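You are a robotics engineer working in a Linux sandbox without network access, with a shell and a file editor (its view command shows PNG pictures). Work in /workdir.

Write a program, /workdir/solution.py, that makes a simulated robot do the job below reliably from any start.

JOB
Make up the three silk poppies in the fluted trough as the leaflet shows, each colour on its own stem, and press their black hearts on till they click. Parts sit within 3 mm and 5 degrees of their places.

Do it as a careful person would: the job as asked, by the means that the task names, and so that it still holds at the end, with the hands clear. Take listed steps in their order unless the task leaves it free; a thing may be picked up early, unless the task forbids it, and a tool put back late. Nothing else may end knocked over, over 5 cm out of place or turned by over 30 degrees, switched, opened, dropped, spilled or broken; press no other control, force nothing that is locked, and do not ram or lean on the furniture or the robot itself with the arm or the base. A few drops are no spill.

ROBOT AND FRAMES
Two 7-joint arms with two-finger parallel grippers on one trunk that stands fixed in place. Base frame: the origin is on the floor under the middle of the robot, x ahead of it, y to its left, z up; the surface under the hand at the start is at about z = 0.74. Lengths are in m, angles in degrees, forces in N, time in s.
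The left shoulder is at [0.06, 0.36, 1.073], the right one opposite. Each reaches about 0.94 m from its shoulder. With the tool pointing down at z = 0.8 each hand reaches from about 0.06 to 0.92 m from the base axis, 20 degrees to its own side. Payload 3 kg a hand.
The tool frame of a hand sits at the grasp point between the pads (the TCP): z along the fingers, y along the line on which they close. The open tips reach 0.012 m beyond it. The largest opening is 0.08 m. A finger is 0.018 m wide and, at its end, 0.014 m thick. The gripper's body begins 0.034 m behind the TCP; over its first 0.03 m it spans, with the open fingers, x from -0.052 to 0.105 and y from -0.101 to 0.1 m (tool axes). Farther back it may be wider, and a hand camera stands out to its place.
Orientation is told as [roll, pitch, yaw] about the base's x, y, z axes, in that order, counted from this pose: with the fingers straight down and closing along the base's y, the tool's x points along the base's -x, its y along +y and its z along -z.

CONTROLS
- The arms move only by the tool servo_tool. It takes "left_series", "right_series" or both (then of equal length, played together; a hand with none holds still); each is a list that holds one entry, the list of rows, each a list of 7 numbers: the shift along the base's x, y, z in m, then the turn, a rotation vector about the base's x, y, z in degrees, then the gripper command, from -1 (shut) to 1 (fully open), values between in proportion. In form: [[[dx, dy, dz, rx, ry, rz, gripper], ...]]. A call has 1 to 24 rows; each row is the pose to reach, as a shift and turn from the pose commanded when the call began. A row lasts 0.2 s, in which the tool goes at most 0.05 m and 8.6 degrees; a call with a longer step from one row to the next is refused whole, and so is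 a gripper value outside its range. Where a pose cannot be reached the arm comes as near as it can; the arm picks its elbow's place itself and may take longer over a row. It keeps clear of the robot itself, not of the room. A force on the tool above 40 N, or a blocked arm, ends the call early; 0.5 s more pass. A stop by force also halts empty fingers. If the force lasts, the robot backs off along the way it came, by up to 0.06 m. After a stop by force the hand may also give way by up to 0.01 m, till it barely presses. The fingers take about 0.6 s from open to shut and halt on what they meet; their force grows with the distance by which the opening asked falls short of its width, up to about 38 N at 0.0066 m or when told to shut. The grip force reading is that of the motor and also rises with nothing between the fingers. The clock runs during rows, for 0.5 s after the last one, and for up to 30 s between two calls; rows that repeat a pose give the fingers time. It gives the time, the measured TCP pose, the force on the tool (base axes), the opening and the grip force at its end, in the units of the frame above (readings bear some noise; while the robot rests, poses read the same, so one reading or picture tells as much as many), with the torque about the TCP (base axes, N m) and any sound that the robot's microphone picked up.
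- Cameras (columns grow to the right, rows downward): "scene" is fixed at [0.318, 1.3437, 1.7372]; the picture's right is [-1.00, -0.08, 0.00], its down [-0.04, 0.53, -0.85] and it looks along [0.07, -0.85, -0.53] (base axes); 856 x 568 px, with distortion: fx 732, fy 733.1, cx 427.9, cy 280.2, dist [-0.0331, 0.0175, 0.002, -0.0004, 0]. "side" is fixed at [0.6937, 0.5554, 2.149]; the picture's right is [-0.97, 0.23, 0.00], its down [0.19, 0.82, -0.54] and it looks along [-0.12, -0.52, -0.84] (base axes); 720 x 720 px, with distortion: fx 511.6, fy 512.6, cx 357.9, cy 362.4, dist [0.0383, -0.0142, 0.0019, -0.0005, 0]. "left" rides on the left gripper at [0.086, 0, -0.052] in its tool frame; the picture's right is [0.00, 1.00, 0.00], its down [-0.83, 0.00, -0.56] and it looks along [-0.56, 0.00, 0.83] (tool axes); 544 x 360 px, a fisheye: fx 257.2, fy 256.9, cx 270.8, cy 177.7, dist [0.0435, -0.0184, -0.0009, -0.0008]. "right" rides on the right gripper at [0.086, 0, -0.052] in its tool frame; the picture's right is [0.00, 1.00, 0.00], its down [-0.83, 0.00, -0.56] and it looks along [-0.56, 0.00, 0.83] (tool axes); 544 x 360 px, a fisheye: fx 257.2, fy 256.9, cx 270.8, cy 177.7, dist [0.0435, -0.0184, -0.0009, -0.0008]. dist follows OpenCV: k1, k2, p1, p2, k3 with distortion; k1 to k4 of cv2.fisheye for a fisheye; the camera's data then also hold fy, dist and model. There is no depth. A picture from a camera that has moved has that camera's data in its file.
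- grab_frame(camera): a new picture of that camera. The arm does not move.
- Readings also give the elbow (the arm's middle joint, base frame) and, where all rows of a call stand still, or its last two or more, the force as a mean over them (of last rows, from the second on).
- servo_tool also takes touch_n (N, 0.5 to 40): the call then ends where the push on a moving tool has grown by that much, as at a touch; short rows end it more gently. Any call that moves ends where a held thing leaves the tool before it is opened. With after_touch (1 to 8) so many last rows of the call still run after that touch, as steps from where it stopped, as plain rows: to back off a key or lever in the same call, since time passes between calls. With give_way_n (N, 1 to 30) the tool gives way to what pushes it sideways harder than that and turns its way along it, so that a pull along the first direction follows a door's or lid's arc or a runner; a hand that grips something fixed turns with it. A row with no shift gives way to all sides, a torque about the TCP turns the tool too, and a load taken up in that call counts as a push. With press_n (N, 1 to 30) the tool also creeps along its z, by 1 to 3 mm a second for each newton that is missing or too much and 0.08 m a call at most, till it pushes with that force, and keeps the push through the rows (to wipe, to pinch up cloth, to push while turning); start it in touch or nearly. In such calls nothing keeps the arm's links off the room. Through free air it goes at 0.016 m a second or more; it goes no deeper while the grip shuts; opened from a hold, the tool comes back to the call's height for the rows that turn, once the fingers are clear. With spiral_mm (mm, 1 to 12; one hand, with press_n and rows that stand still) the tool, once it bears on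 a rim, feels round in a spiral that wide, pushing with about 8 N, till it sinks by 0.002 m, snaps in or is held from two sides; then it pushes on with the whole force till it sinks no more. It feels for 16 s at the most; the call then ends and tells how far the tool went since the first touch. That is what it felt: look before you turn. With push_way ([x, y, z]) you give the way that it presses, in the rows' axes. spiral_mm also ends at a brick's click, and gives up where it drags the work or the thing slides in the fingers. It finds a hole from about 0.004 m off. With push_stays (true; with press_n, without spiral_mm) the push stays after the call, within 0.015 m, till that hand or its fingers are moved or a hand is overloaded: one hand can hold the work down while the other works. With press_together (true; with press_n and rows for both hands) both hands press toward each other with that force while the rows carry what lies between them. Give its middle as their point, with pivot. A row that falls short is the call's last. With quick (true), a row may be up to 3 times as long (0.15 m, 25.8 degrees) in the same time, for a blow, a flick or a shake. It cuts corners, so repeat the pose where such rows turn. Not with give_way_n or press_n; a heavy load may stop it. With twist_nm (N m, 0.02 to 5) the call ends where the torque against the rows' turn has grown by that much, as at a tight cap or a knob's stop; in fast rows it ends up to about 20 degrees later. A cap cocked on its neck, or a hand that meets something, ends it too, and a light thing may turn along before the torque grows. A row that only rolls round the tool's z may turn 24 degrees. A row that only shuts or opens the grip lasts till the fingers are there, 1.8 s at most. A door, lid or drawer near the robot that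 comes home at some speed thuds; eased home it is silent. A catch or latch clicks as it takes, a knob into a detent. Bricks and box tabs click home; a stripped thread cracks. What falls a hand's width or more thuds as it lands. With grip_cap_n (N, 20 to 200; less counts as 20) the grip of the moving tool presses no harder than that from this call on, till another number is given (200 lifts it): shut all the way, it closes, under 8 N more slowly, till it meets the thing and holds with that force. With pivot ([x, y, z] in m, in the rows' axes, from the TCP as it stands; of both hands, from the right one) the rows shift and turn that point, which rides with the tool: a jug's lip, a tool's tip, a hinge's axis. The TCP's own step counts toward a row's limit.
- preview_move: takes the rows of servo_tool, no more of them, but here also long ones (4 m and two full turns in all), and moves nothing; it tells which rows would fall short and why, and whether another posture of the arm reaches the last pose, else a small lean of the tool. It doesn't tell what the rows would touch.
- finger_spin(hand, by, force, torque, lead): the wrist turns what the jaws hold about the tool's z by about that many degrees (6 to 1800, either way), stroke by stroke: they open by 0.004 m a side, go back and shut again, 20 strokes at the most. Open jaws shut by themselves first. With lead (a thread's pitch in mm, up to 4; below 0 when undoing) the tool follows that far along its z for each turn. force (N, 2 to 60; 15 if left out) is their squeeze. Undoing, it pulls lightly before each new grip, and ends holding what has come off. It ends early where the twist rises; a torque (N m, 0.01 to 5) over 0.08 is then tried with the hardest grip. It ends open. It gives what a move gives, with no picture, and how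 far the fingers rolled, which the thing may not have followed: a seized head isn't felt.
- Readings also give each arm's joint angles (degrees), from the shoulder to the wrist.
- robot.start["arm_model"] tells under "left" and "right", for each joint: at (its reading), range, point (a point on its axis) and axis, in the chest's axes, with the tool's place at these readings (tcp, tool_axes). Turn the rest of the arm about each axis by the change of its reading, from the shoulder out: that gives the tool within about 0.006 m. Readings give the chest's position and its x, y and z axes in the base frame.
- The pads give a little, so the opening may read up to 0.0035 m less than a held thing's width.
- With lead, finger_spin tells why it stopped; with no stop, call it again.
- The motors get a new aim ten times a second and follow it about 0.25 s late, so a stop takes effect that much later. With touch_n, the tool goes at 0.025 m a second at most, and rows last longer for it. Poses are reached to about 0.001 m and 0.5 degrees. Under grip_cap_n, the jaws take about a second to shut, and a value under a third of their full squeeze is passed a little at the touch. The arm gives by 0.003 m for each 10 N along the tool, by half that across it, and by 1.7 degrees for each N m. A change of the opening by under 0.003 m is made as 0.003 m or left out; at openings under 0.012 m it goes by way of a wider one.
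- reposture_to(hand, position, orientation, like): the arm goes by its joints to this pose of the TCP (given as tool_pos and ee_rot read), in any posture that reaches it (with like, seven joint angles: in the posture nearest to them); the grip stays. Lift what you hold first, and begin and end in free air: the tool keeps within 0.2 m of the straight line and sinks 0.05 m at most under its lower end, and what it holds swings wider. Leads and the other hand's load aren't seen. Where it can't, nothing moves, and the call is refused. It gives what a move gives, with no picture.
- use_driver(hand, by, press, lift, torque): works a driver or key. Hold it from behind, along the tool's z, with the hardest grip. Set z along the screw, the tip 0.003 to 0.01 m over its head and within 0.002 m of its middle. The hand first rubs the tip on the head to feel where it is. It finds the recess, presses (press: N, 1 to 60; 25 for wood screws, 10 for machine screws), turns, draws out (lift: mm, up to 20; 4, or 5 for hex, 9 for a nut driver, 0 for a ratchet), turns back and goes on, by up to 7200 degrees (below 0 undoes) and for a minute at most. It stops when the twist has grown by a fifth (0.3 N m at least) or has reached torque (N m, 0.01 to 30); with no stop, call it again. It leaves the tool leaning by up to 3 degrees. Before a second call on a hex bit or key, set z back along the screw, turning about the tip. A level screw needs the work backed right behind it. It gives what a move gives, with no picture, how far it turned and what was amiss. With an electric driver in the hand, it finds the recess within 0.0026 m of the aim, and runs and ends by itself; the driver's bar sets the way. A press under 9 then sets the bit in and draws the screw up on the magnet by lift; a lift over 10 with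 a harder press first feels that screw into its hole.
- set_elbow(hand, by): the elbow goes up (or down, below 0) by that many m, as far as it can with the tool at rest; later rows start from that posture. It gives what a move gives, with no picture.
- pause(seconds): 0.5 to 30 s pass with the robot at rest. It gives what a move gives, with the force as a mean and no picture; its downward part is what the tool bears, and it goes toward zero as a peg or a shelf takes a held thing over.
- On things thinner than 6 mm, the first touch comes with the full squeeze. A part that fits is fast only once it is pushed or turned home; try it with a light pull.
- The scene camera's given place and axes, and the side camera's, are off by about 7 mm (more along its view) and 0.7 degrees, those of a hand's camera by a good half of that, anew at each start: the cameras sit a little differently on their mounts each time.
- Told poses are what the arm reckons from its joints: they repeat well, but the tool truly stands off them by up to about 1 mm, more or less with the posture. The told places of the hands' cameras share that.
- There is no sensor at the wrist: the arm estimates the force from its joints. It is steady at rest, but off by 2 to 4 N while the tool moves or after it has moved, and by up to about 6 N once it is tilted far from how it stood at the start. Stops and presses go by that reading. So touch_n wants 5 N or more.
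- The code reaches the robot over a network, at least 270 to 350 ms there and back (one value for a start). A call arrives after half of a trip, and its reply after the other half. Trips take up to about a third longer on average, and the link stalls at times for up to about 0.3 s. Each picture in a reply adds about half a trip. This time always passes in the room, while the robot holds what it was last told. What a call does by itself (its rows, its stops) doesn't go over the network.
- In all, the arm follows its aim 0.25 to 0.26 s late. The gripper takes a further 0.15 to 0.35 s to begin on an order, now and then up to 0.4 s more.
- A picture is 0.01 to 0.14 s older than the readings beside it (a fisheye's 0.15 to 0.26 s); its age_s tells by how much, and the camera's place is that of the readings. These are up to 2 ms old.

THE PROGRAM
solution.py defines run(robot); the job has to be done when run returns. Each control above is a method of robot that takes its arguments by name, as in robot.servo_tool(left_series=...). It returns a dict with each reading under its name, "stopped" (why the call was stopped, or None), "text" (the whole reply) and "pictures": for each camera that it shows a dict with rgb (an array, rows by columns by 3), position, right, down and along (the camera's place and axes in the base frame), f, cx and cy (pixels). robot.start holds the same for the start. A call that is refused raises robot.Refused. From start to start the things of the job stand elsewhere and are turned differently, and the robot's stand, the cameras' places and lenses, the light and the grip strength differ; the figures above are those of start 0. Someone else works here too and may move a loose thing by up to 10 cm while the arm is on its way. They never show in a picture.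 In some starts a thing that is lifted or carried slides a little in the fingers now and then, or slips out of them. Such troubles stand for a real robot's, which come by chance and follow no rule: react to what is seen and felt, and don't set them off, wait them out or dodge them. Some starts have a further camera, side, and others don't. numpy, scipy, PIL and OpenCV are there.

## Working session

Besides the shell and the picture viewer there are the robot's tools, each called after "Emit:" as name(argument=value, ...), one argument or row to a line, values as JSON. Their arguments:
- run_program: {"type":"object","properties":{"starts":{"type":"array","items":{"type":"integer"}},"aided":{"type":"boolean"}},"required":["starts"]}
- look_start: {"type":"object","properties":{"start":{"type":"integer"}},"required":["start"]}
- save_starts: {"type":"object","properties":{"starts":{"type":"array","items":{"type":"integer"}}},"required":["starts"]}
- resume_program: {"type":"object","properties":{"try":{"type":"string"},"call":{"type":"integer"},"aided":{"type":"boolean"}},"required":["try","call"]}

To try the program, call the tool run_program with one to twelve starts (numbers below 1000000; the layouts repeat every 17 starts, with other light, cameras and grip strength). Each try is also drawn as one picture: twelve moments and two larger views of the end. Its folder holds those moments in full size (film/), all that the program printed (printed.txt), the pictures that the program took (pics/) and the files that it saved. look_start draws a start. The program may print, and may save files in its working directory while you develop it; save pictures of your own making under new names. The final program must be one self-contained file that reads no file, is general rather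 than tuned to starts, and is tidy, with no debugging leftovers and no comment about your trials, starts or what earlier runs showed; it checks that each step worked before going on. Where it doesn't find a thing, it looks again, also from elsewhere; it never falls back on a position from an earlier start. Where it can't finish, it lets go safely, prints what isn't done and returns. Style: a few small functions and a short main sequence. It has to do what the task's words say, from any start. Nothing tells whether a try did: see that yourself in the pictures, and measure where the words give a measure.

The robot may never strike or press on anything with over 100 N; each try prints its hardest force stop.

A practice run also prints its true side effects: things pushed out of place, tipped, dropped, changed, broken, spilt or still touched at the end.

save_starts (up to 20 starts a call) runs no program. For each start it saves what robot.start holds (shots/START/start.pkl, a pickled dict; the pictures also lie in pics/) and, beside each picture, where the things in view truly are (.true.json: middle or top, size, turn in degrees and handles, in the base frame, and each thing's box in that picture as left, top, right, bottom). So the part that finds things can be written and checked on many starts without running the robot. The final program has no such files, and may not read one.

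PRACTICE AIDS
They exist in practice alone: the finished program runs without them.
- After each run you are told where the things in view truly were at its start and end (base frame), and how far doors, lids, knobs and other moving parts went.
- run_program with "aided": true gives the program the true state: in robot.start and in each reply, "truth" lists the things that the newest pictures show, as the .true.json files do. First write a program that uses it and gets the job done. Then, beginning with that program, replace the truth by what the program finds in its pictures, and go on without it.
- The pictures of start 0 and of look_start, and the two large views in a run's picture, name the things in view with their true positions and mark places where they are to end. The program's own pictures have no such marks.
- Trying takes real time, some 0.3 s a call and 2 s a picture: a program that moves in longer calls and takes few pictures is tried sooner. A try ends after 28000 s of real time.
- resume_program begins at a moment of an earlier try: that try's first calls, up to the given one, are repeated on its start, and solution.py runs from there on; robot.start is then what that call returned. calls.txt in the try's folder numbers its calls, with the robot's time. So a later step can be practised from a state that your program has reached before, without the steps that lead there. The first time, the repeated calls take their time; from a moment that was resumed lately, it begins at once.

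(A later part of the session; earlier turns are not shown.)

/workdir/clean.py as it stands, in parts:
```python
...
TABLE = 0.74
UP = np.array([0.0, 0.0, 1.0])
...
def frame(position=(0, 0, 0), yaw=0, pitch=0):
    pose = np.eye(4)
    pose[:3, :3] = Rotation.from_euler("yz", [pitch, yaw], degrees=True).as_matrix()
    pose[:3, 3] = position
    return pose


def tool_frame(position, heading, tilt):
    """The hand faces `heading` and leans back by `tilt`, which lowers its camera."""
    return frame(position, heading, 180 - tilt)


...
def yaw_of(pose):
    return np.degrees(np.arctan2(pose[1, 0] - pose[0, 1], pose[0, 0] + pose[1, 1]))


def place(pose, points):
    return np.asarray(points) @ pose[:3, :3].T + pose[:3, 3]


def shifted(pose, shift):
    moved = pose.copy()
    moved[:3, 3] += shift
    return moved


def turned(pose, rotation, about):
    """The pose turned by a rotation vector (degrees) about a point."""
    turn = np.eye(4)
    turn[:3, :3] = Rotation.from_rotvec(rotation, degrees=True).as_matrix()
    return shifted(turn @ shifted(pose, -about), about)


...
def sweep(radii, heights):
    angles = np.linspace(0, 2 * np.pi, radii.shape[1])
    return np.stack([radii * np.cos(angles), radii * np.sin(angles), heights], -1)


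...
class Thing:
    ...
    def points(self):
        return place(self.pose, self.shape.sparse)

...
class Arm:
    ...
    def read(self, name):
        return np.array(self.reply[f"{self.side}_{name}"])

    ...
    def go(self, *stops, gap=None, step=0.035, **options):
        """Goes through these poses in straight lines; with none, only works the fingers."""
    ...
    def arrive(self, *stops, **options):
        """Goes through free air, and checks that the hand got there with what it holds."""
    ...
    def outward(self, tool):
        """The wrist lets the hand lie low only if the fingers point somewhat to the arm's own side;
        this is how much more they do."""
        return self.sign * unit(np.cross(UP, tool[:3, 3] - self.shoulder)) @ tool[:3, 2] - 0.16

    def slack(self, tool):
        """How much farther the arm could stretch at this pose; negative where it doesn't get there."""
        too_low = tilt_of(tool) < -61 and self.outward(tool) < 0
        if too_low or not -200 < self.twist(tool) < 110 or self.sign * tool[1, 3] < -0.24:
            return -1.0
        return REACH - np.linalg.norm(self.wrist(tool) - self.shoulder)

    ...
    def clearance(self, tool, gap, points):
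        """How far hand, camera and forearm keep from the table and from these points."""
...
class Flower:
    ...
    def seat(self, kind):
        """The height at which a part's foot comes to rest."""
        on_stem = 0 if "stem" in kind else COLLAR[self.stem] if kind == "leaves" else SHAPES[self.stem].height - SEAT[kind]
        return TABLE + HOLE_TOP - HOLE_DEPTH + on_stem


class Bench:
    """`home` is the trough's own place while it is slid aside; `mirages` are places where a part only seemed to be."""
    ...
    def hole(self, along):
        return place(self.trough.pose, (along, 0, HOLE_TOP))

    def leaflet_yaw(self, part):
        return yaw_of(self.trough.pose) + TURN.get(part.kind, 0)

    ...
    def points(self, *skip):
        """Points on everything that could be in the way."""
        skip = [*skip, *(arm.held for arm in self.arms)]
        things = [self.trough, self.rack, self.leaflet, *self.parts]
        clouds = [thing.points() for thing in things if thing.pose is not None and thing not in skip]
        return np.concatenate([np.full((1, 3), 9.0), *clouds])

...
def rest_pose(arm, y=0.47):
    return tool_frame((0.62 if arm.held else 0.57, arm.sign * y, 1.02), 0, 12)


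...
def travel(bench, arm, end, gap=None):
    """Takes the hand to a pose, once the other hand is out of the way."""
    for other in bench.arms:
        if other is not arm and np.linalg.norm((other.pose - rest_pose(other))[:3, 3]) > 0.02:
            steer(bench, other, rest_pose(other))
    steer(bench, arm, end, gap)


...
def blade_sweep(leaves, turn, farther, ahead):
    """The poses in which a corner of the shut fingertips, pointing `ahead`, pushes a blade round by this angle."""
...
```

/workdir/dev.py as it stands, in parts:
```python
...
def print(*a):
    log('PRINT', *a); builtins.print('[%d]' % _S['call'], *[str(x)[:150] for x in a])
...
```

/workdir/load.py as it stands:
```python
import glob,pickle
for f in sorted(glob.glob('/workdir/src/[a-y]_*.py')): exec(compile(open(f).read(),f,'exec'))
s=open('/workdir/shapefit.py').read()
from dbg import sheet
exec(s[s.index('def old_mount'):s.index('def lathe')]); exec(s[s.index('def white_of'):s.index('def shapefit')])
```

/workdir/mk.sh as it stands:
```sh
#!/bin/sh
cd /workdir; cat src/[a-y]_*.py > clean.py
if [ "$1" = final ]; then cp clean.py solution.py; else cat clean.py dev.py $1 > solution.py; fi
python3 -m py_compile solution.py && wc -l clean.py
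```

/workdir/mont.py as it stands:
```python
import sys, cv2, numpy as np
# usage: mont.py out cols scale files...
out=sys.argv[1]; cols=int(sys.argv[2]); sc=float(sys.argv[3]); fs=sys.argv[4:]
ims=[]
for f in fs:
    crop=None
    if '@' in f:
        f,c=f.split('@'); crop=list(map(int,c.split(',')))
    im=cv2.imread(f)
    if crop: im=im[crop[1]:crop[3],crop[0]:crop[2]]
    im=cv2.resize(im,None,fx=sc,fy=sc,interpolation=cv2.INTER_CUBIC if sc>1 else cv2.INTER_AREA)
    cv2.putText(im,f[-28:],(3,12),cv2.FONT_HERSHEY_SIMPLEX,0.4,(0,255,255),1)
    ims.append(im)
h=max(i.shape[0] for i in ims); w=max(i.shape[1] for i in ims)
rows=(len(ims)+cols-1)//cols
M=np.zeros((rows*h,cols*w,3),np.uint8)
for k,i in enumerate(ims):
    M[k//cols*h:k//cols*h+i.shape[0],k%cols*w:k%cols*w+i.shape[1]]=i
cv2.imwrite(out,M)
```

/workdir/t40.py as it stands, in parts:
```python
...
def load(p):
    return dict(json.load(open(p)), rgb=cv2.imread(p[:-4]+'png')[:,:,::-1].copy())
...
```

Emit:
resume_program(
  try="059_start438",
  call=1080,
)

```text
start 438: the program ran to its end; ended at 2088 s after 4 calls; force stops 0; side effects: none; picture: runs/060_start438/film.png
truly, at the start (base frame, m): fluted trough middle [0.757, -0.04, 0.767], turned -94.0 degrees; short stem middle [0.86, 0.198, 0.812], turned -90.0 degrees; leaf pair middle [0.843, 0.087, 0.748], turned -93.0 degrees; flower calyx middle [0.648, 0.153, 0.744], turned -62.0 degrees; wide petal ring middle [0.798, -0.306, 0.748], turned -85.0 degrees; small petal cup middle [0.714, -0.462, 0.751], turned -108.0 degrees; long stem middle [0.86, 0.299, 0.842], turned -90.0 degrees; leaf pair middle [0.796, 0.186, 0.748], turned -34.0 degrees; flower calyx middle [0.614, 0.223, 0.744], turned -43.0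 degrees; wide petal ring middle [0.897, -0.447, 0.748], turned -58.0 degrees; small petal cup middle [0.652, -0.214, 0.751], turned -21.0 degrees; medium stem middle [0.86, 0.247, 0.827], turned -90.0 degrees; leaf pair middle [0.838, 0.369, 0.748], turned 4.0 degrees; flower calyx middle [0.678, 0.258, 0.744], turned -31.0 degrees; wide petal ring middle [0.802, -0.227, 0.748], turned -7.0 degrees; small petal cup middle [0.761, -0.377, 0.751], turned 18.0 degrees
truly, at the end (base frame, m): fluted trough middle [0.753, -0.04, 0.767], turned -96.0 degrees; short stem middle [0.761, 0.044, 0.826], turned -122.0 degrees; leaf pair middle [0.761, 0.045, 0.83], turned 110.0 degrees; flower calyx middle [0.742, -0.12, 0.901], turned -10.0 degrees; wide petal ring middle [0.762, 0.045, 0.884], turned 118.0 degrees; small petal cup middle [0.761, 0.045, 0.892], turned -132.0 degrees; long stem middle [0.753, -0.04, 0.856], turned -85.0 degrees; leaf pair middle [0.744, -0.122, 0.842], turned -58.0 degrees; flower calyx middle [0.753, -0.041, 0.931], turned -131.0 degrees; wide petal ring middle [0.753, -0.041, 0.944], turned -23.0 degrees; small petal cup middle [0.753, -0.041, 0.952], turned 12.0 degrees; medium stem middle [0.744, -0.123, 0.841], turned 163.0 degrees; leaf pair middle [0.754, -0.04, 0.854], turned -76.0 degrees; flower calyx middle [0.762, 0.044, 0.871], turned -64.0 degrees; wide petal ring middle [0.742, -0.12, 0.914], turned -96.0 degrees; small petal cup middle [0.742, -0.12, 0.922], turned 84.0 degrees
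time: 2084.2
left_tool_pos: [0.7157, -0.07, 0.8696]
left_ee_rot: [-0.5, 80.0, 168.2]
left_ft_force: [5.5, 2.4, -2.5]
left_moment: [-0.31, -0.2, -0.35]
left_finger_gap: 0.0
left_grip_force: 20.2
left_joint angles: [86.3, 96.8, -70.0, 95.5, 27.7, -24.2, -114.6]
left_elbow: [0.1571, 0.0549, 1.0081]
right_tool_pos: [0.5692, -0.4687, 1.0207]
right_ee_rot: [-0.2, -12.0, -0.2]
right_ft_force: [-1.8, 0.1, 0.6]
right_moment: [0.11, -0.16, -0.27]
right_finger_gap: 0.0801
right_grip_force: 0.1
right_joint angles: [37.1, -9.3, -49.5, 137.1, -7.7, 37.3, -6.9]
right_elbow: [0.0992, -0.4088, 1.394]
left joints allow a turn about the tool's z of: [100.0, -280.0]
the left forearm leant on something, up to 30 N
chest position: [0.0002, 0.0001, 1.0731]
chest axes: [[1.0, 0.0, -0.0001], [0.0, 1.0, 0.0], [0.0001, 0.0, 1.0]]
stops so far: 1
stopped in row 15 (left hand): the arm was blocked; the commanded pose is now the measured one
time: 2088.0
left_tool_pos: [0.7158, -0.0697, 0.8697]
left_ee_rot: [-0.5, 80.0, 168.2]
left_ft_force: [5.4, 2.5, -2.3]
left_mean force: [5.42, 2.5, -2.3]
left_moment: [-0.3, -0.17, -0.37]
left_finger_gap: 0.0
left_grip_force: 20.0
left_joint angles: [86.3, 96.8, -70.0, 95.5, 27.7, -24.2, -114.6]
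left_elbow: [0.1569, 0.055, 1.0069]
right_tool_pos: [0.5691, -0.4687, 1.0207]
right_ee_rot: [-0.2, -12.1, -0.2]
right_ft_force: [-2.0, 0.2, 0.6]
right_mean force: [-1.96, 0.08, 0.73]
right_moment: [0.09, -0.15, -0.26]
right_finger_gap: 0.0801
right_grip_force: 0.0
right_joint angles: [37.1, -9.3, -49.5, 137.1, -7.7, 37.3, -6.9]
right_elbow: [0.0992, -0.4088, 1.394]
chest position: [0.0001, 0.0001, 1.0731]
chest axes: [[1.0, 0.0, 0.0], [0.0, 1.0, 0.0], [0.0, 0.0, 1.0]]
stops so far: 1
```

```bash
cd /workdir && ./mk.sh final && cmp solution.py bak/final_059.py && echo restored; ls -d runs/06*; ls runs/060*/pics | tail
```

```text
1696 clean.py
restored
runs/060_start438
1148_scene.json
1148_scene.png
1149_side.json
1149_side.png
1150_left.json
1150_left.png
```

```bash
cd /workdir && R=runs/060_start438/pics; python3 mont.py v/a.png 2 1.2 $R/1148_scene.png $R/1149_side.png; cat src/a_geometry.py | sed -n 1,83p
```

```text
"""Makes up three silk poppies in the trough, as the leaflet shows.

Everything is found with the hand cameras, by laying models of the parts over their outlines in the pictures.
A part and the pin that it goes on are each measured from the same two places relative to the hand, so that
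the errors of the camera cancel. Poses are 4 x 4 matrices; a thing's z runs up its axis from its foot.
"""
import contextlib
import copy
import itertools

import cv2
import numpy as np
from scipy import ndimage
from scipy.spatial import cKDTree
from scipy.spatial.distance import cdist
from scipy.spatial.transform import Rotation

TABLE = 0.74
UP = np.array([0.0, 0.0, 1.0])


class Trouble(Exception):
    """A step did not work out."""


# ---------------------------------------------------------------- geometry

def unit(vectors):
    return vectors / np.maximum(np.linalg.norm(vectors, axis=-1, keepdims=True), 1e-12)


def wrap(angle, period=360):
    return (angle + period / 2) % period - period / 2


def best_of(choices):
    """Of these tuples, the one with the highest first entry."""
    return max(choices, key=lambda choice: choice[0])


def frame(position=(0, 0, 0), yaw=0, pitch=0):
    pose = np.eye(4)
    pose[:3, :3] = Rotation.from_euler("yz", [pitch, yaw], degrees=True).as_matrix()
    pose[:3, 3] = position
    return pose


def tool_frame(position, heading, tilt):
    """The hand faces `heading` and leans back by `tilt`, which lowers its camera."""
    return frame(position, heading, 180 - tilt)


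def heading_of(tool):
    return np.degrees(np.arctan2(-tool[0, 1], tool[1, 1]))


def tilt_of(tool):
    return np.degrees(np.arctan2(-tool[2, 0], -tool[2, 2]))


def yaw_of(pose):
    return np.degrees(np.arctan2(pose[1, 0] - pose[0, 1], pose[0, 0] + pose[1, 1]))


def place(pose, points):
    return np.asarray(points) @ pose[:3, :3].T + pose[:3, 3]


def shifted(pose, shift):
    moved = pose.copy()
    moved[:3, 3] += shift
    return moved


def turned(pose, rotation, about):
    """The pose turned by a rotation vector (degrees) about a point."""
    turn = np.eye(4)
    turn[:3, :3] = Rotation.from_rotvec(rotation, degrees=True).as_matrix()
    return shifted(turn @ shifted(pose, -about), about)


def turn_between(start, end):
    return Rotation.from_matrix(end[:3, :3] @ start[:3, :3].T).as_rotvec(degrees=True)
```

View /workdir/v/a.png

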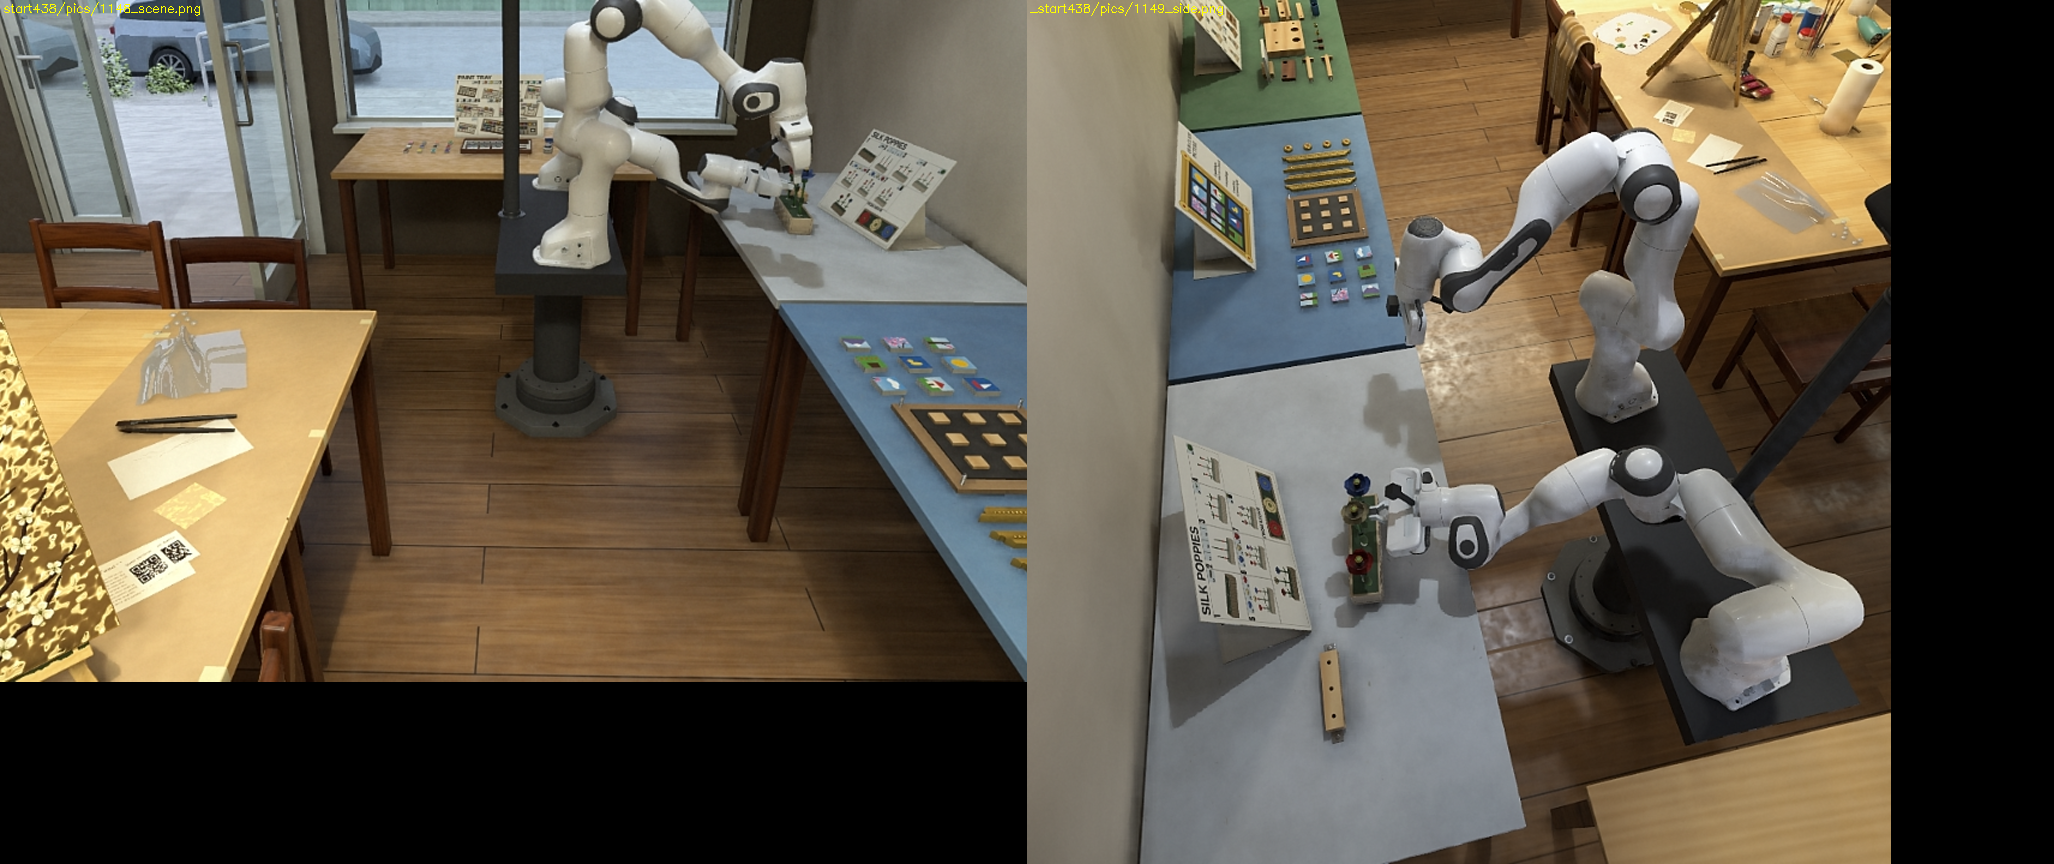

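```bash
cd /workdir; sed -n 1,60p ik.py; grep -h -E "PUSH" runs/047_*/log.txt runs/052_*/log.txt | wc -l; for d in runs/047_* runs/052_*; do grep -c PUSH $d/log.txt; done | tr '\n' ' '
```

```text
from load import *
from scipy.optimize import least_squares
S=pickle.load(open('shots/0/start.pkl','rb'))
def fk(side,q):
    m=S['arm_model'][side]; T=np.eye(4); pts=[]
    for a,p,d in zip(m['axis'],m['point'],np.subtract(q,m['at'])):
        pts.append(place(T,p)); T=T@turned(np.eye(4),unit(np.array(a))*d,np.array(p))
    P=np.eye(4); P[:3,:3]=Rotation.from_matrix(np.array(m['tool_axes']).T).as_matrix(); P[:3,3]=m['tcp']
    return shifted(T@P,S['chest position']),np.array(pts)+S['chest position']
def ik(side,goal,q0,swivel=0):
    sh=np.array([0.06,0.36*(1 if side=='left' else -1),1.0728])
    def f(q):
        P,pts=fk(side,q); n=unit(np.cross(UP,pts[5]-sh))
        return np.r_[(P-goal)[:3,3]*100,turn_between(goal,P)/5,((pts[3]-sh)@n-swivel)*30]
    r=least_squares(f,q0,method='lm'); return r.x,r.cost
if __name__=='__main__':
  for side,y,z in (('left',0.04,0.833),('right',-0.04,0.855),('right',-0.13,0.844),('left',-0.04,0.855)):
    sg=1 if side=='left' else -1; base=np.degrees(np.arctan2(y-0.36*sg,0.72))
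    print(side,y,'plane',round(base))
    for h in (base,base+10*sg,base+20*sg,base+30*sg,base-10*sg):
        q=np.array(S['arm_model'][side]['at']); out=''
        for t in range(10,76,5):
            q,c=ik(side,tool_frame((0.77,y,z),h,t),q)
            if t in (50,60,70): out+=' | t%d j5 %.0f j6 %.0f j7 %.0f c%.0e'%(t,*q[4:],c)
        print('  h%.0f'%h,out)
8
0 0 0 0 2 0 0 0 0 0 0 0 0 3 0 0 0 0 0 2 0 1 0 0 
```

```bash
cd /workdir && cat > t45.py <<'E'
import pickle,glob,numpy as np
exec(open('clean.py').read())
np.set_printoptions(precision=3,suppress=True)
S=pickle.load(open(sorted(glob.glob('shots/*/start.pkl'))[0],'rb'))
def fk(side,q):
    m=S['arm_model'][side]; T=np.eye(4); out=[]
    for at,p,a,v in zip(m['at'],m['point'],m['axis'],q):
        out.append((place(T,p)+S['chest position'],T[:3,:3]@a))
        T=T@turned(np.eye(4),np.array(a)*(v-at),np.array(p))
    return out,place(T,m['tcp'])+S['chest position']
if __name__=='__main__':
    o,t=fk('left',[86.3, 96.8, -70.0, 95.5, 27.7, -24.2, -114.6])
    for p,a in o: print(p,a)
    print(t); print(S['arm_model']['right']['axis'], S['arm_model']['right']['range'])
E
python3 t45.py
```

```text
[0.06  0.36  1.073] [ 0.  0. -1.]
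[0.06  0.36  1.073] [0.998 0.065 0.   ]
[0.08  0.047 1.035] [-0.064  0.991  0.118]
[0.158 0.055 1.007] [ 0.348 -0.089  0.933]
[0.525 0.05  0.87 ] [-0.925 -0.196  0.327]
[0.525 0.05  0.87 ] [0.237 0.375 0.896]
[ 0.619 -0.051  0.887] [-0.965  0.193  0.175]
[ 0.716 -0.07   0.869]
[[0.0, 0.0, 1.0], [-0.1108, 0.9938, 0.0], [-0.1068, -0.0119, 0.9942], [-0.2053, 0.9787, -0.0103], [0.818, 0.1657, -0.5509], [-0.1982, 0.9802, 0.0006], [-0.0003, 0.0005, -1.0]] [[-164.0, 164.0], [-99.0, 99.0], [-164.0, 164.0], [6.0, 174.0], [-164.0, 164.0], [-33.0, 179.0], [-209.0, 119.0]]
```

```bash
cd /workdir && python3 mont.py v/a.png 2 2.2 start0/pics/000_side.png@220,80,720,620 runs/060_start438/pics/1149_side.png@220,80,720,620 start0/pics/000_scene.png@380,0,800,300 runs/060_start438/pics/1148_scene.png@380,0,800,300; grep -h -B12 "PUSH" runs/047_*/log.txt runs/052_*/log.txt | grep -E "PUSH" | cut -c1-80
```

```text
[959 1691s]   PUSH blue poppy 30.2 0.0
[979 1732s]   PUSH blue poppy 5.6 3.9
[858 1556s]   PUSH blue poppy 14.6 0.0
[900 1631s]   PUSH blue poppy 7.3 5.1
[1028 1826s]   PUSH red poppy -4.3 0.0
[851 1623s]   PUSH cream poppy 4.7 0.0
[934 1746s]   PUSH red poppy -3.3 0.0
[1212 2024s]   PUSH red poppy -18.1 0.0
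```

View /workdir/v/a.png

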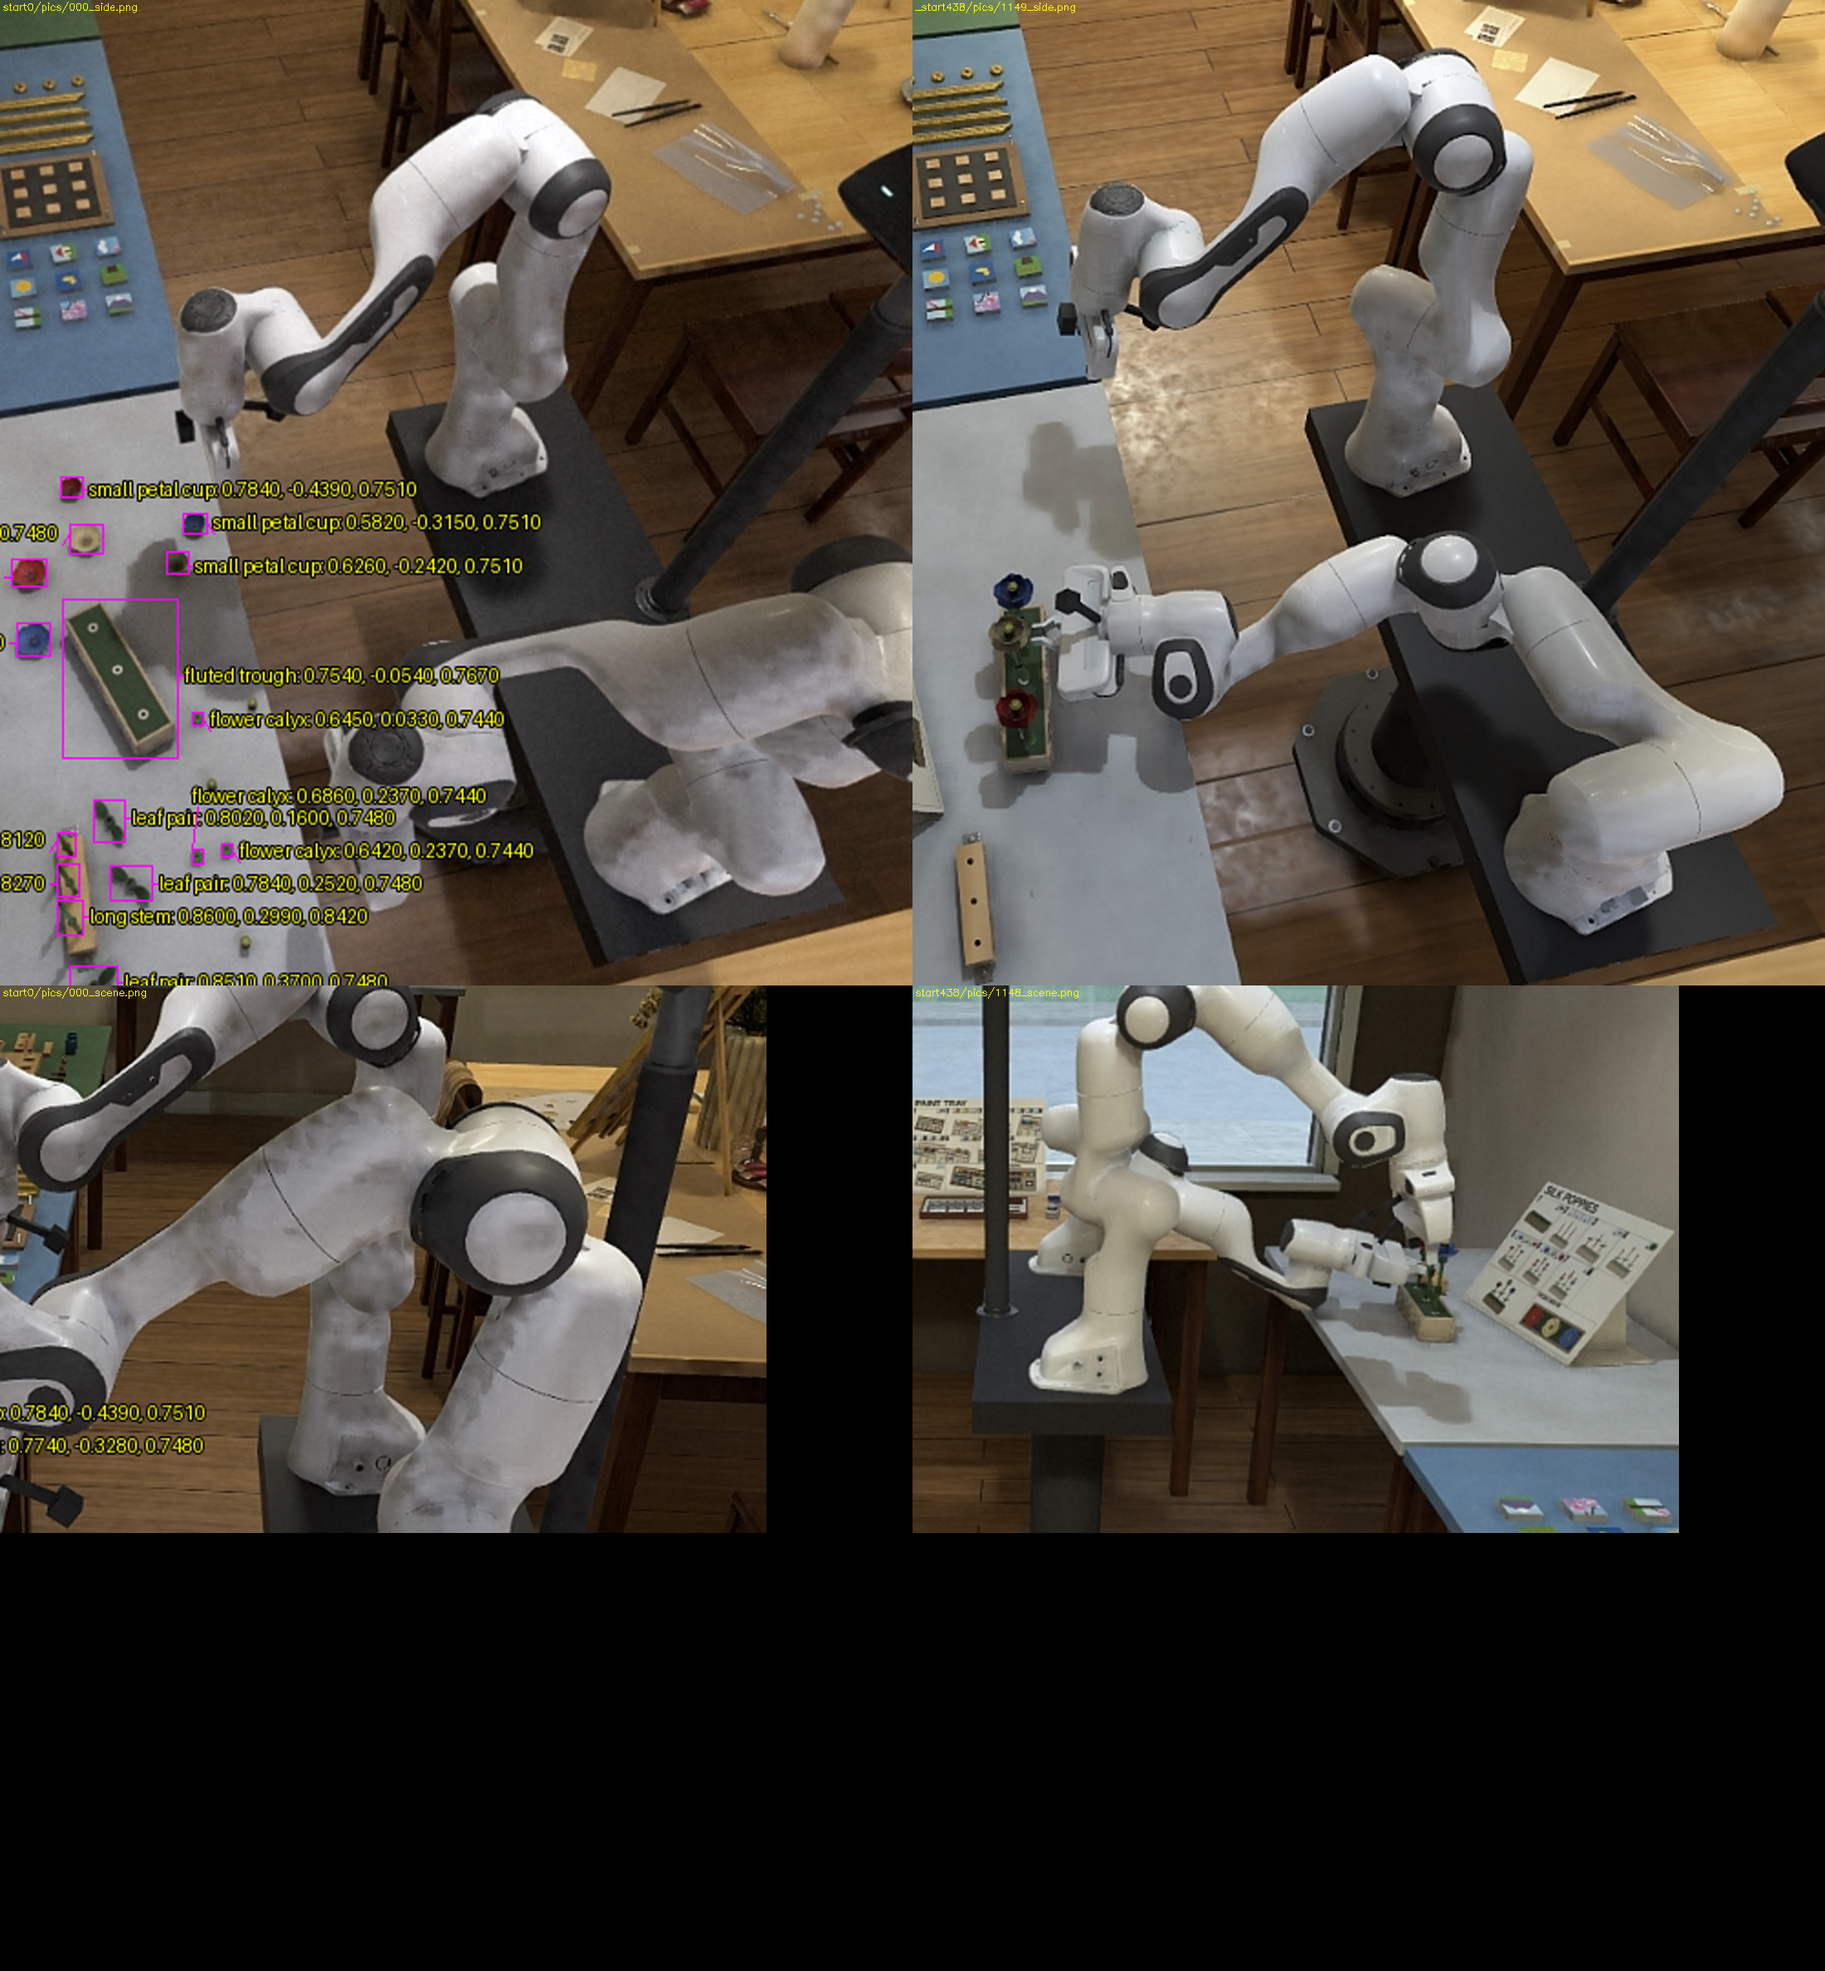

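```bash
cd /workdir && cat > x10.py <<'E'

def lowest(robot, arm):
    m, T = robot.start["arm_model"][arm.side], frame(robot.start["chest position"])
    for at, p, a, v in list(zip(m["at"], m["point"], m["axis"], arm.read("joint angles")))[:5]:
        T = T @ turned(np.eye(4), np.multiply(a, v - at), np.array(p))
    W, n = place(T, m["point"][5]), -arm.sign * T[:3, :3] @ m["axis"][5]
    return min(W[2] + d * n[2] - 0.04 * np.sqrt(1 - n[2] ** 2) for d in (-0.05, 0.125)) - TABLE, W, n


def run(robot):
    rng = np.random.default_rng(int(abs(robot.start["left_tool_pos"][0] * 1e4 + robot.start["right_tool_pos"][1] * 1e5)))
    out = open("low.txt", "w")
    bench = Bench(robot); LIFT = UP * 0.05
    for k in range(22):
        bench.trough.pose = frame((rng.uniform(0.71, 0.8), rng.uniform(-0.055, -0.035), TABLE), rng.uniform(-114, -68))
        for f in bench.flowers:
            f.parts = [p for p in bench.parts[bench.flowers.index(f)::3]]
            for p in f.parts: p.pose = frame((*bench.hole(f.along)[:2], f.seat(p.kind)), bench.leaflet_yaw(p))
        flower, turn = bench.flowers[k % 3], rng.choice([-15, -5, 5, 15])
        leaves, ahead = flower.parts[1], yaw_of(bench.trough.pose) + 90
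        leaves.pose = leaves.pose @ frame(yaw=-turn); points = bench.points(leaves)
        def room(arm, heading):
            return min(min(arm.clearance(p, 0, points), arm.slack(p) / 2, arm.outward(p) / 35) for p in blade_sweep(leaves, turn, 0, heading))
        ok = sorted([(room(a, h), a.side, h) for a in bench.arms for h in ahead + np.arange(-30, 31, 5)], reverse=True)
        ok = [c for c in ok if c[0] > 0.001]
        if not ok: out.write("none\n"); continue
        r, side, heading = ok[0] if k % 2 == 0 else ok[rng.integers(len(ok))]
        arm = bench.arms[side == "right"]; sweep = blade_sweep(leaves, turn, 0, heading)
        line = "%s %-5s %-5s x%.2f y%.2f rad%+.0f out%.2f n%d/%d" % ("best" if k % 2 == 0 else "rand", flower.colour, side, *leaves.pose[:2, 3], arm.sign * (heading - np.degrees(np.arctan2(*(leaves.pose[:3, 3] - arm.shoulder)[1::-1]))), arm.outward(sweep[1]), sum(c[1] == "left" for c in ok), sum(c[1] == "right" for c in ok))
        def note(tag, lift):
            low, W, n = lowest(robot, arm); q = arm.read("joint angles")
            return " | %s %+.0f n%.1f el%.2f q2 %.0f q5 %.0f q6 %.0f%s" % (tag, 1000 * (low - lift), n[2], arm.read("elbow")[2], q[1], q[4], q[5], " LEANT" * ("leant" in arm.reply["text"])), low - lift
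        front = tool_frame(place(frame(leaves.pose[:3, 3], heading), (-0.15, 0, 0.08)), heading + 180, -20)
        try:
            travel(bench, arm, front, 0)
            arm.arrive(shifted(sweep[0], LIFT), step=0.012); line += note("hi", 0.05)[0]
            arm.reply = robot.set_elbow(hand=arm.side, by=0.3); s, low = note("el", 0.05); line += s
            lift = LIFT * (low < 0.015)
            arm.arrive(*(shifted(p, lift) for p in (sweep[0], sweep[1], sweep[-2])), step=0.012); line += note("in" if low >= 0.015 else "in^", lift[2])[0]
            arm.arrive(shifted(sweep[-1], LIFT), front, step=0.02)
        except Exception as e:
            line += " ERR " + str(e)[:60]
            try: arm.go(shifted(arm.pose, UP * 0.06)); travel(bench, arm, rest_pose(arm))
            except Exception as e: line += " ERR2 " + str(e)[:60]
        out.write(line + "\n"); out.flush()
E
cat clean.py x10.py > solution.py && python3 -m py_compile solution.py
```

```text
(no output)
```

Emit:
run_program(
  starts=[1,2,3],
  aided=true,
)

```text
start 1: the program ran to its end; ended at 418 s after 144 calls; force stops 0; side effects: none; picture: runs/061_start1/film.png
truly, at the start (base frame, m): fluted trough middle [0.799, -0.043, 0.767], turned -76.0 degrees; short stem middle [0.86, 0.198, 0.812], turned -90.0 degrees; leaf pair middle [0.776, 0.145, 0.748], turned -75.0 degrees; flower calyx middle [0.719, 0.172, 0.744], turned -102.0 degrees; wide petal ring middle [0.874, -0.225, 0.748], turned -92.0 degrees; small petal cup middle [0.607, -0.33, 0.751], turned -54.0 degrees; long stem middle [0.86, 0.299, 0.842], turned -90.0 degrees; leaf pair middle [0.8, 0.265, 0.748], turned -13.0 degrees; flower calyx middle [0.647, 0.251, 0.744], turned -2.0 degrees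; wide petal ring middle [0.781, -0.43, 0.748], turned -58.0 degrees; small petal cup middle [0.673, -0.206, 0.751], turned -12.0 degrees; medium stem middle [0.86, 0.247, 0.827], turned -90.0 degrees; leaf pair middle [0.768, 0.363, 0.748], turned -12.0 degrees; flower calyx middle [0.689, 0.315, 0.744], turned 4.0 degrees; wide petal ring middle [0.797, -0.245, 0.748], turned 6.0 degrees; small petal cup middle [0.678, -0.371, 0.751], turned -5.0 degrees
truly, at the end (base frame, m): fluted trough middle [0.799, -0.043, 0.767], turned -76.0 degrees; short stem middle [0.86, 0.198, 0.812], turned -90.0 degrees; leaf pair middle [0.776, 0.145, 0.748], turned -75.0 degrees; flower calyx middle [0.719, 0.172, 0.744], turned -102.0 degrees; wide petal ring middle [0.874, -0.225, 0.748], turned -92.0 degrees; small petal cup middle [0.607, -0.33, 0.751], turned -54.0 degrees; long stem middle [0.86, 0.299, 0.842], turned -90.0 degrees; leaf pair middle [0.8, 0.265, 0.748], turned -13.0 degrees; flower calyx middle [0.647, 0.251, 0.744], turned -2.0 degrees; wide petal ring middle [0.781, -0.43, 0.748], turned -58.0 degrees; small petal cup middle [0.673, -0.206, 0.751], turned -12.0 degrees; medium stem middle [0.86, 0.247, 0.827], turned -90.0 degrees; leaf pair middle [0.768, 0.363, 0.748], turned -12.0 degrees; flower calyx middle [0.689, 0.315, 0.744], turned 4.0 degrees; wide petal ring middle [0.797, -0.245, 0.748], turned 6.0 degrees; small petal cup middle [0.678, -0.371, 0.751], turned -5.0 degrees

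start 2: the program ran to its end; ended at 456 s after 151 calls; force stops 0; side effects: none; picture: runs/061_start2/film.png
truly, at the start (base frame, m): fluted trough middle [0.777, -0.034, 0.767], turned -91.0 degrees; short stem middle [0.86, 0.198, 0.812], turned -90.0 degrees; leaf pair middle [0.8, 0.159, 0.748], turned -62.0 degrees; flower calyx middle [0.709, 0.18, 0.744], turned -92.0 degrees; wide petal ring middle [0.84, -0.313, 0.748], turned -72.0 degrees; small petal cup middle [0.672, -0.437, 0.751], turned -42.0 degrees; long stem middle [0.86, 0.299, 0.842], turned -90.0 degrees; leaf pair middle [0.745, 0.275, 0.748], turned -5.0 degrees; flower calyx middle [0.589, 0.167, 0.744], turned -13.0 degrees; wide petal ring middle [0.785, -0.446, 0.748], turned -54.0 degrees; small petal cup middle [0.622, -0.138, 0.751], turned -49.0 degrees; medium stem middle [0.86, 0.247, 0.827], turned -90.0 degrees; leaf pair middle [0.873, 0.38, 0.748], turned -3.0 degrees; flower calyx middle [0.811, 0.26, 0.744], turned -11.0 degrees; wide petal ring middle [0.77, -0.206, 0.748], turned -11.0 degrees; small petal cup middle [0.666, -0.284, 0.751], turned 6.0 degrees
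truly, at the end (base frame, m): fluted trough middle [0.777, -0.034, 0.767], turned -91.0 degrees; short stem middle [0.86, 0.198, 0.812], turned -90.0 degrees; leaf pair middle [0.8, 0.159, 0.748], turned -62.0 degrees; flower calyx middle [0.709, 0.18, 0.744], turned -92.0 degrees; wide petal ring middle [0.84, -0.313, 0.748], turned -72.0 degrees; small petal cup middle [0.672, -0.437, 0.751], turned -42.0 degrees; long stem middle [0.86, 0.299, 0.842], turned -90.0 degrees; leaf pair middle [0.745, 0.275, 0.748], turned -5.0 degrees; flower calyx middle [0.589, 0.167, 0.744], turned -13.0 degrees; wide petal ring middle [0.785, -0.446, 0.748], turned -54.0 degrees; small petal cup middle [0.622, -0.138, 0.751], turned -49.0 degrees; medium stem middle [0.86, 0.247, 0.827], turned -90.0 degrees; leaf pair middle [0.873, 0.38, 0.748], turned -3.0 degrees; flower calyx middle [0.811, 0.26, 0.744], turned -11.0 degrees; wide petal ring middle [0.77, -0.206, 0.748], turned -11.0 degrees; small petal cup middle [0.666, -0.284, 0.751], turned 6.0 degrees

start 3: the program ran to its end; ended at 409 s after 144 calls; force stops 0; side effects: none; picture: runs/061_start3/film.png
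truly, at the start (base frame, m): fluted trough middle [0.731, -0.046, 0.767], turned -102.0 degrees; short stem middle [0.86, 0.198, 0.812], turned -90.0 degrees; leaf pair middle [0.76, 0.159, 0.748], turned -63.0 degrees; flower calyx middle [0.673, 0.182, 0.744], turned -81.0 degrees; wide petal ring middle [0.822, -0.33, 0.748], turned -73.0 degrees; small petal cup middle [0.611, -0.379, 0.751], turned -54.0 degrees; long stem middle [0.86, 0.299, 0.842], turned -90.0 degrees; leaf pair middle [0.754, 0.245, 0.748], turned -14.0 degrees; flower calyx middle [0.628, 0.179, 0.744], turned 0.0 degrees; wide petal ring middle [0.84, -0.448, 0.748], turned -62.0 degrees; small petal cup middle [0.608, -0.112, 0.751], turned -4.0 degrees; medium stem middle [0.86, 0.247, 0.827], turned -90.0 degrees; leaf pair middle [0.657, 0.348, 0.748], turned 5.0 degrees; flower calyx middle [0.773, 0.302, 0.744], turned -15.0 degrees; wide petal ring middle [0.78, -0.239, 0.748], turned -34.0 degrees; small petal cup middle [0.659, -0.304, 0.751], turned 34.0 degrees
truly, at the end (base frame, m): fluted trough middle [0.731, -0.046, 0.767], turned -102.0 degrees; short stem middle [0.86, 0.198, 0.812], turned -90.0 degrees; leaf pair middle [0.76, 0.159, 0.748], turned -63.0 degrees; flower calyx middle [0.673, 0.182, 0.744], turned -81.0 degrees; wide petal ring middle [0.822, -0.33, 0.748], turned -73.0 degrees; small petal cup middle [0.611, -0.379, 0.751], turned -54.0 degrees; long stem middle [0.86, 0.299, 0.842], turned -90.0 degrees; leaf pair middle [0.754, 0.245, 0.748], turned -14.0 degrees; flower calyx middle [0.628, 0.179, 0.744], turned 0.0 degrees; wide petal ring middle [0.84, -0.448, 0.748], turned -62.0 degrees; small petal cup middle [0.608, -0.112, 0.751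], turned -4.0 degrees; medium stem middle [0.86, 0.247, 0.827], turned -90.0 degrees; leaf pair middle [0.657, 0.348, 0.748], turned 5.0 degrees; flower calyx middle [0.773, 0.302, 0.744], turned -15.0 degrees; wide petal ring middle [0.78, -0.239, 0.748], turned -34.0 degrees; small petal cup middle [0.659, -0.304, 0.751], turned 34.0 degrees
```

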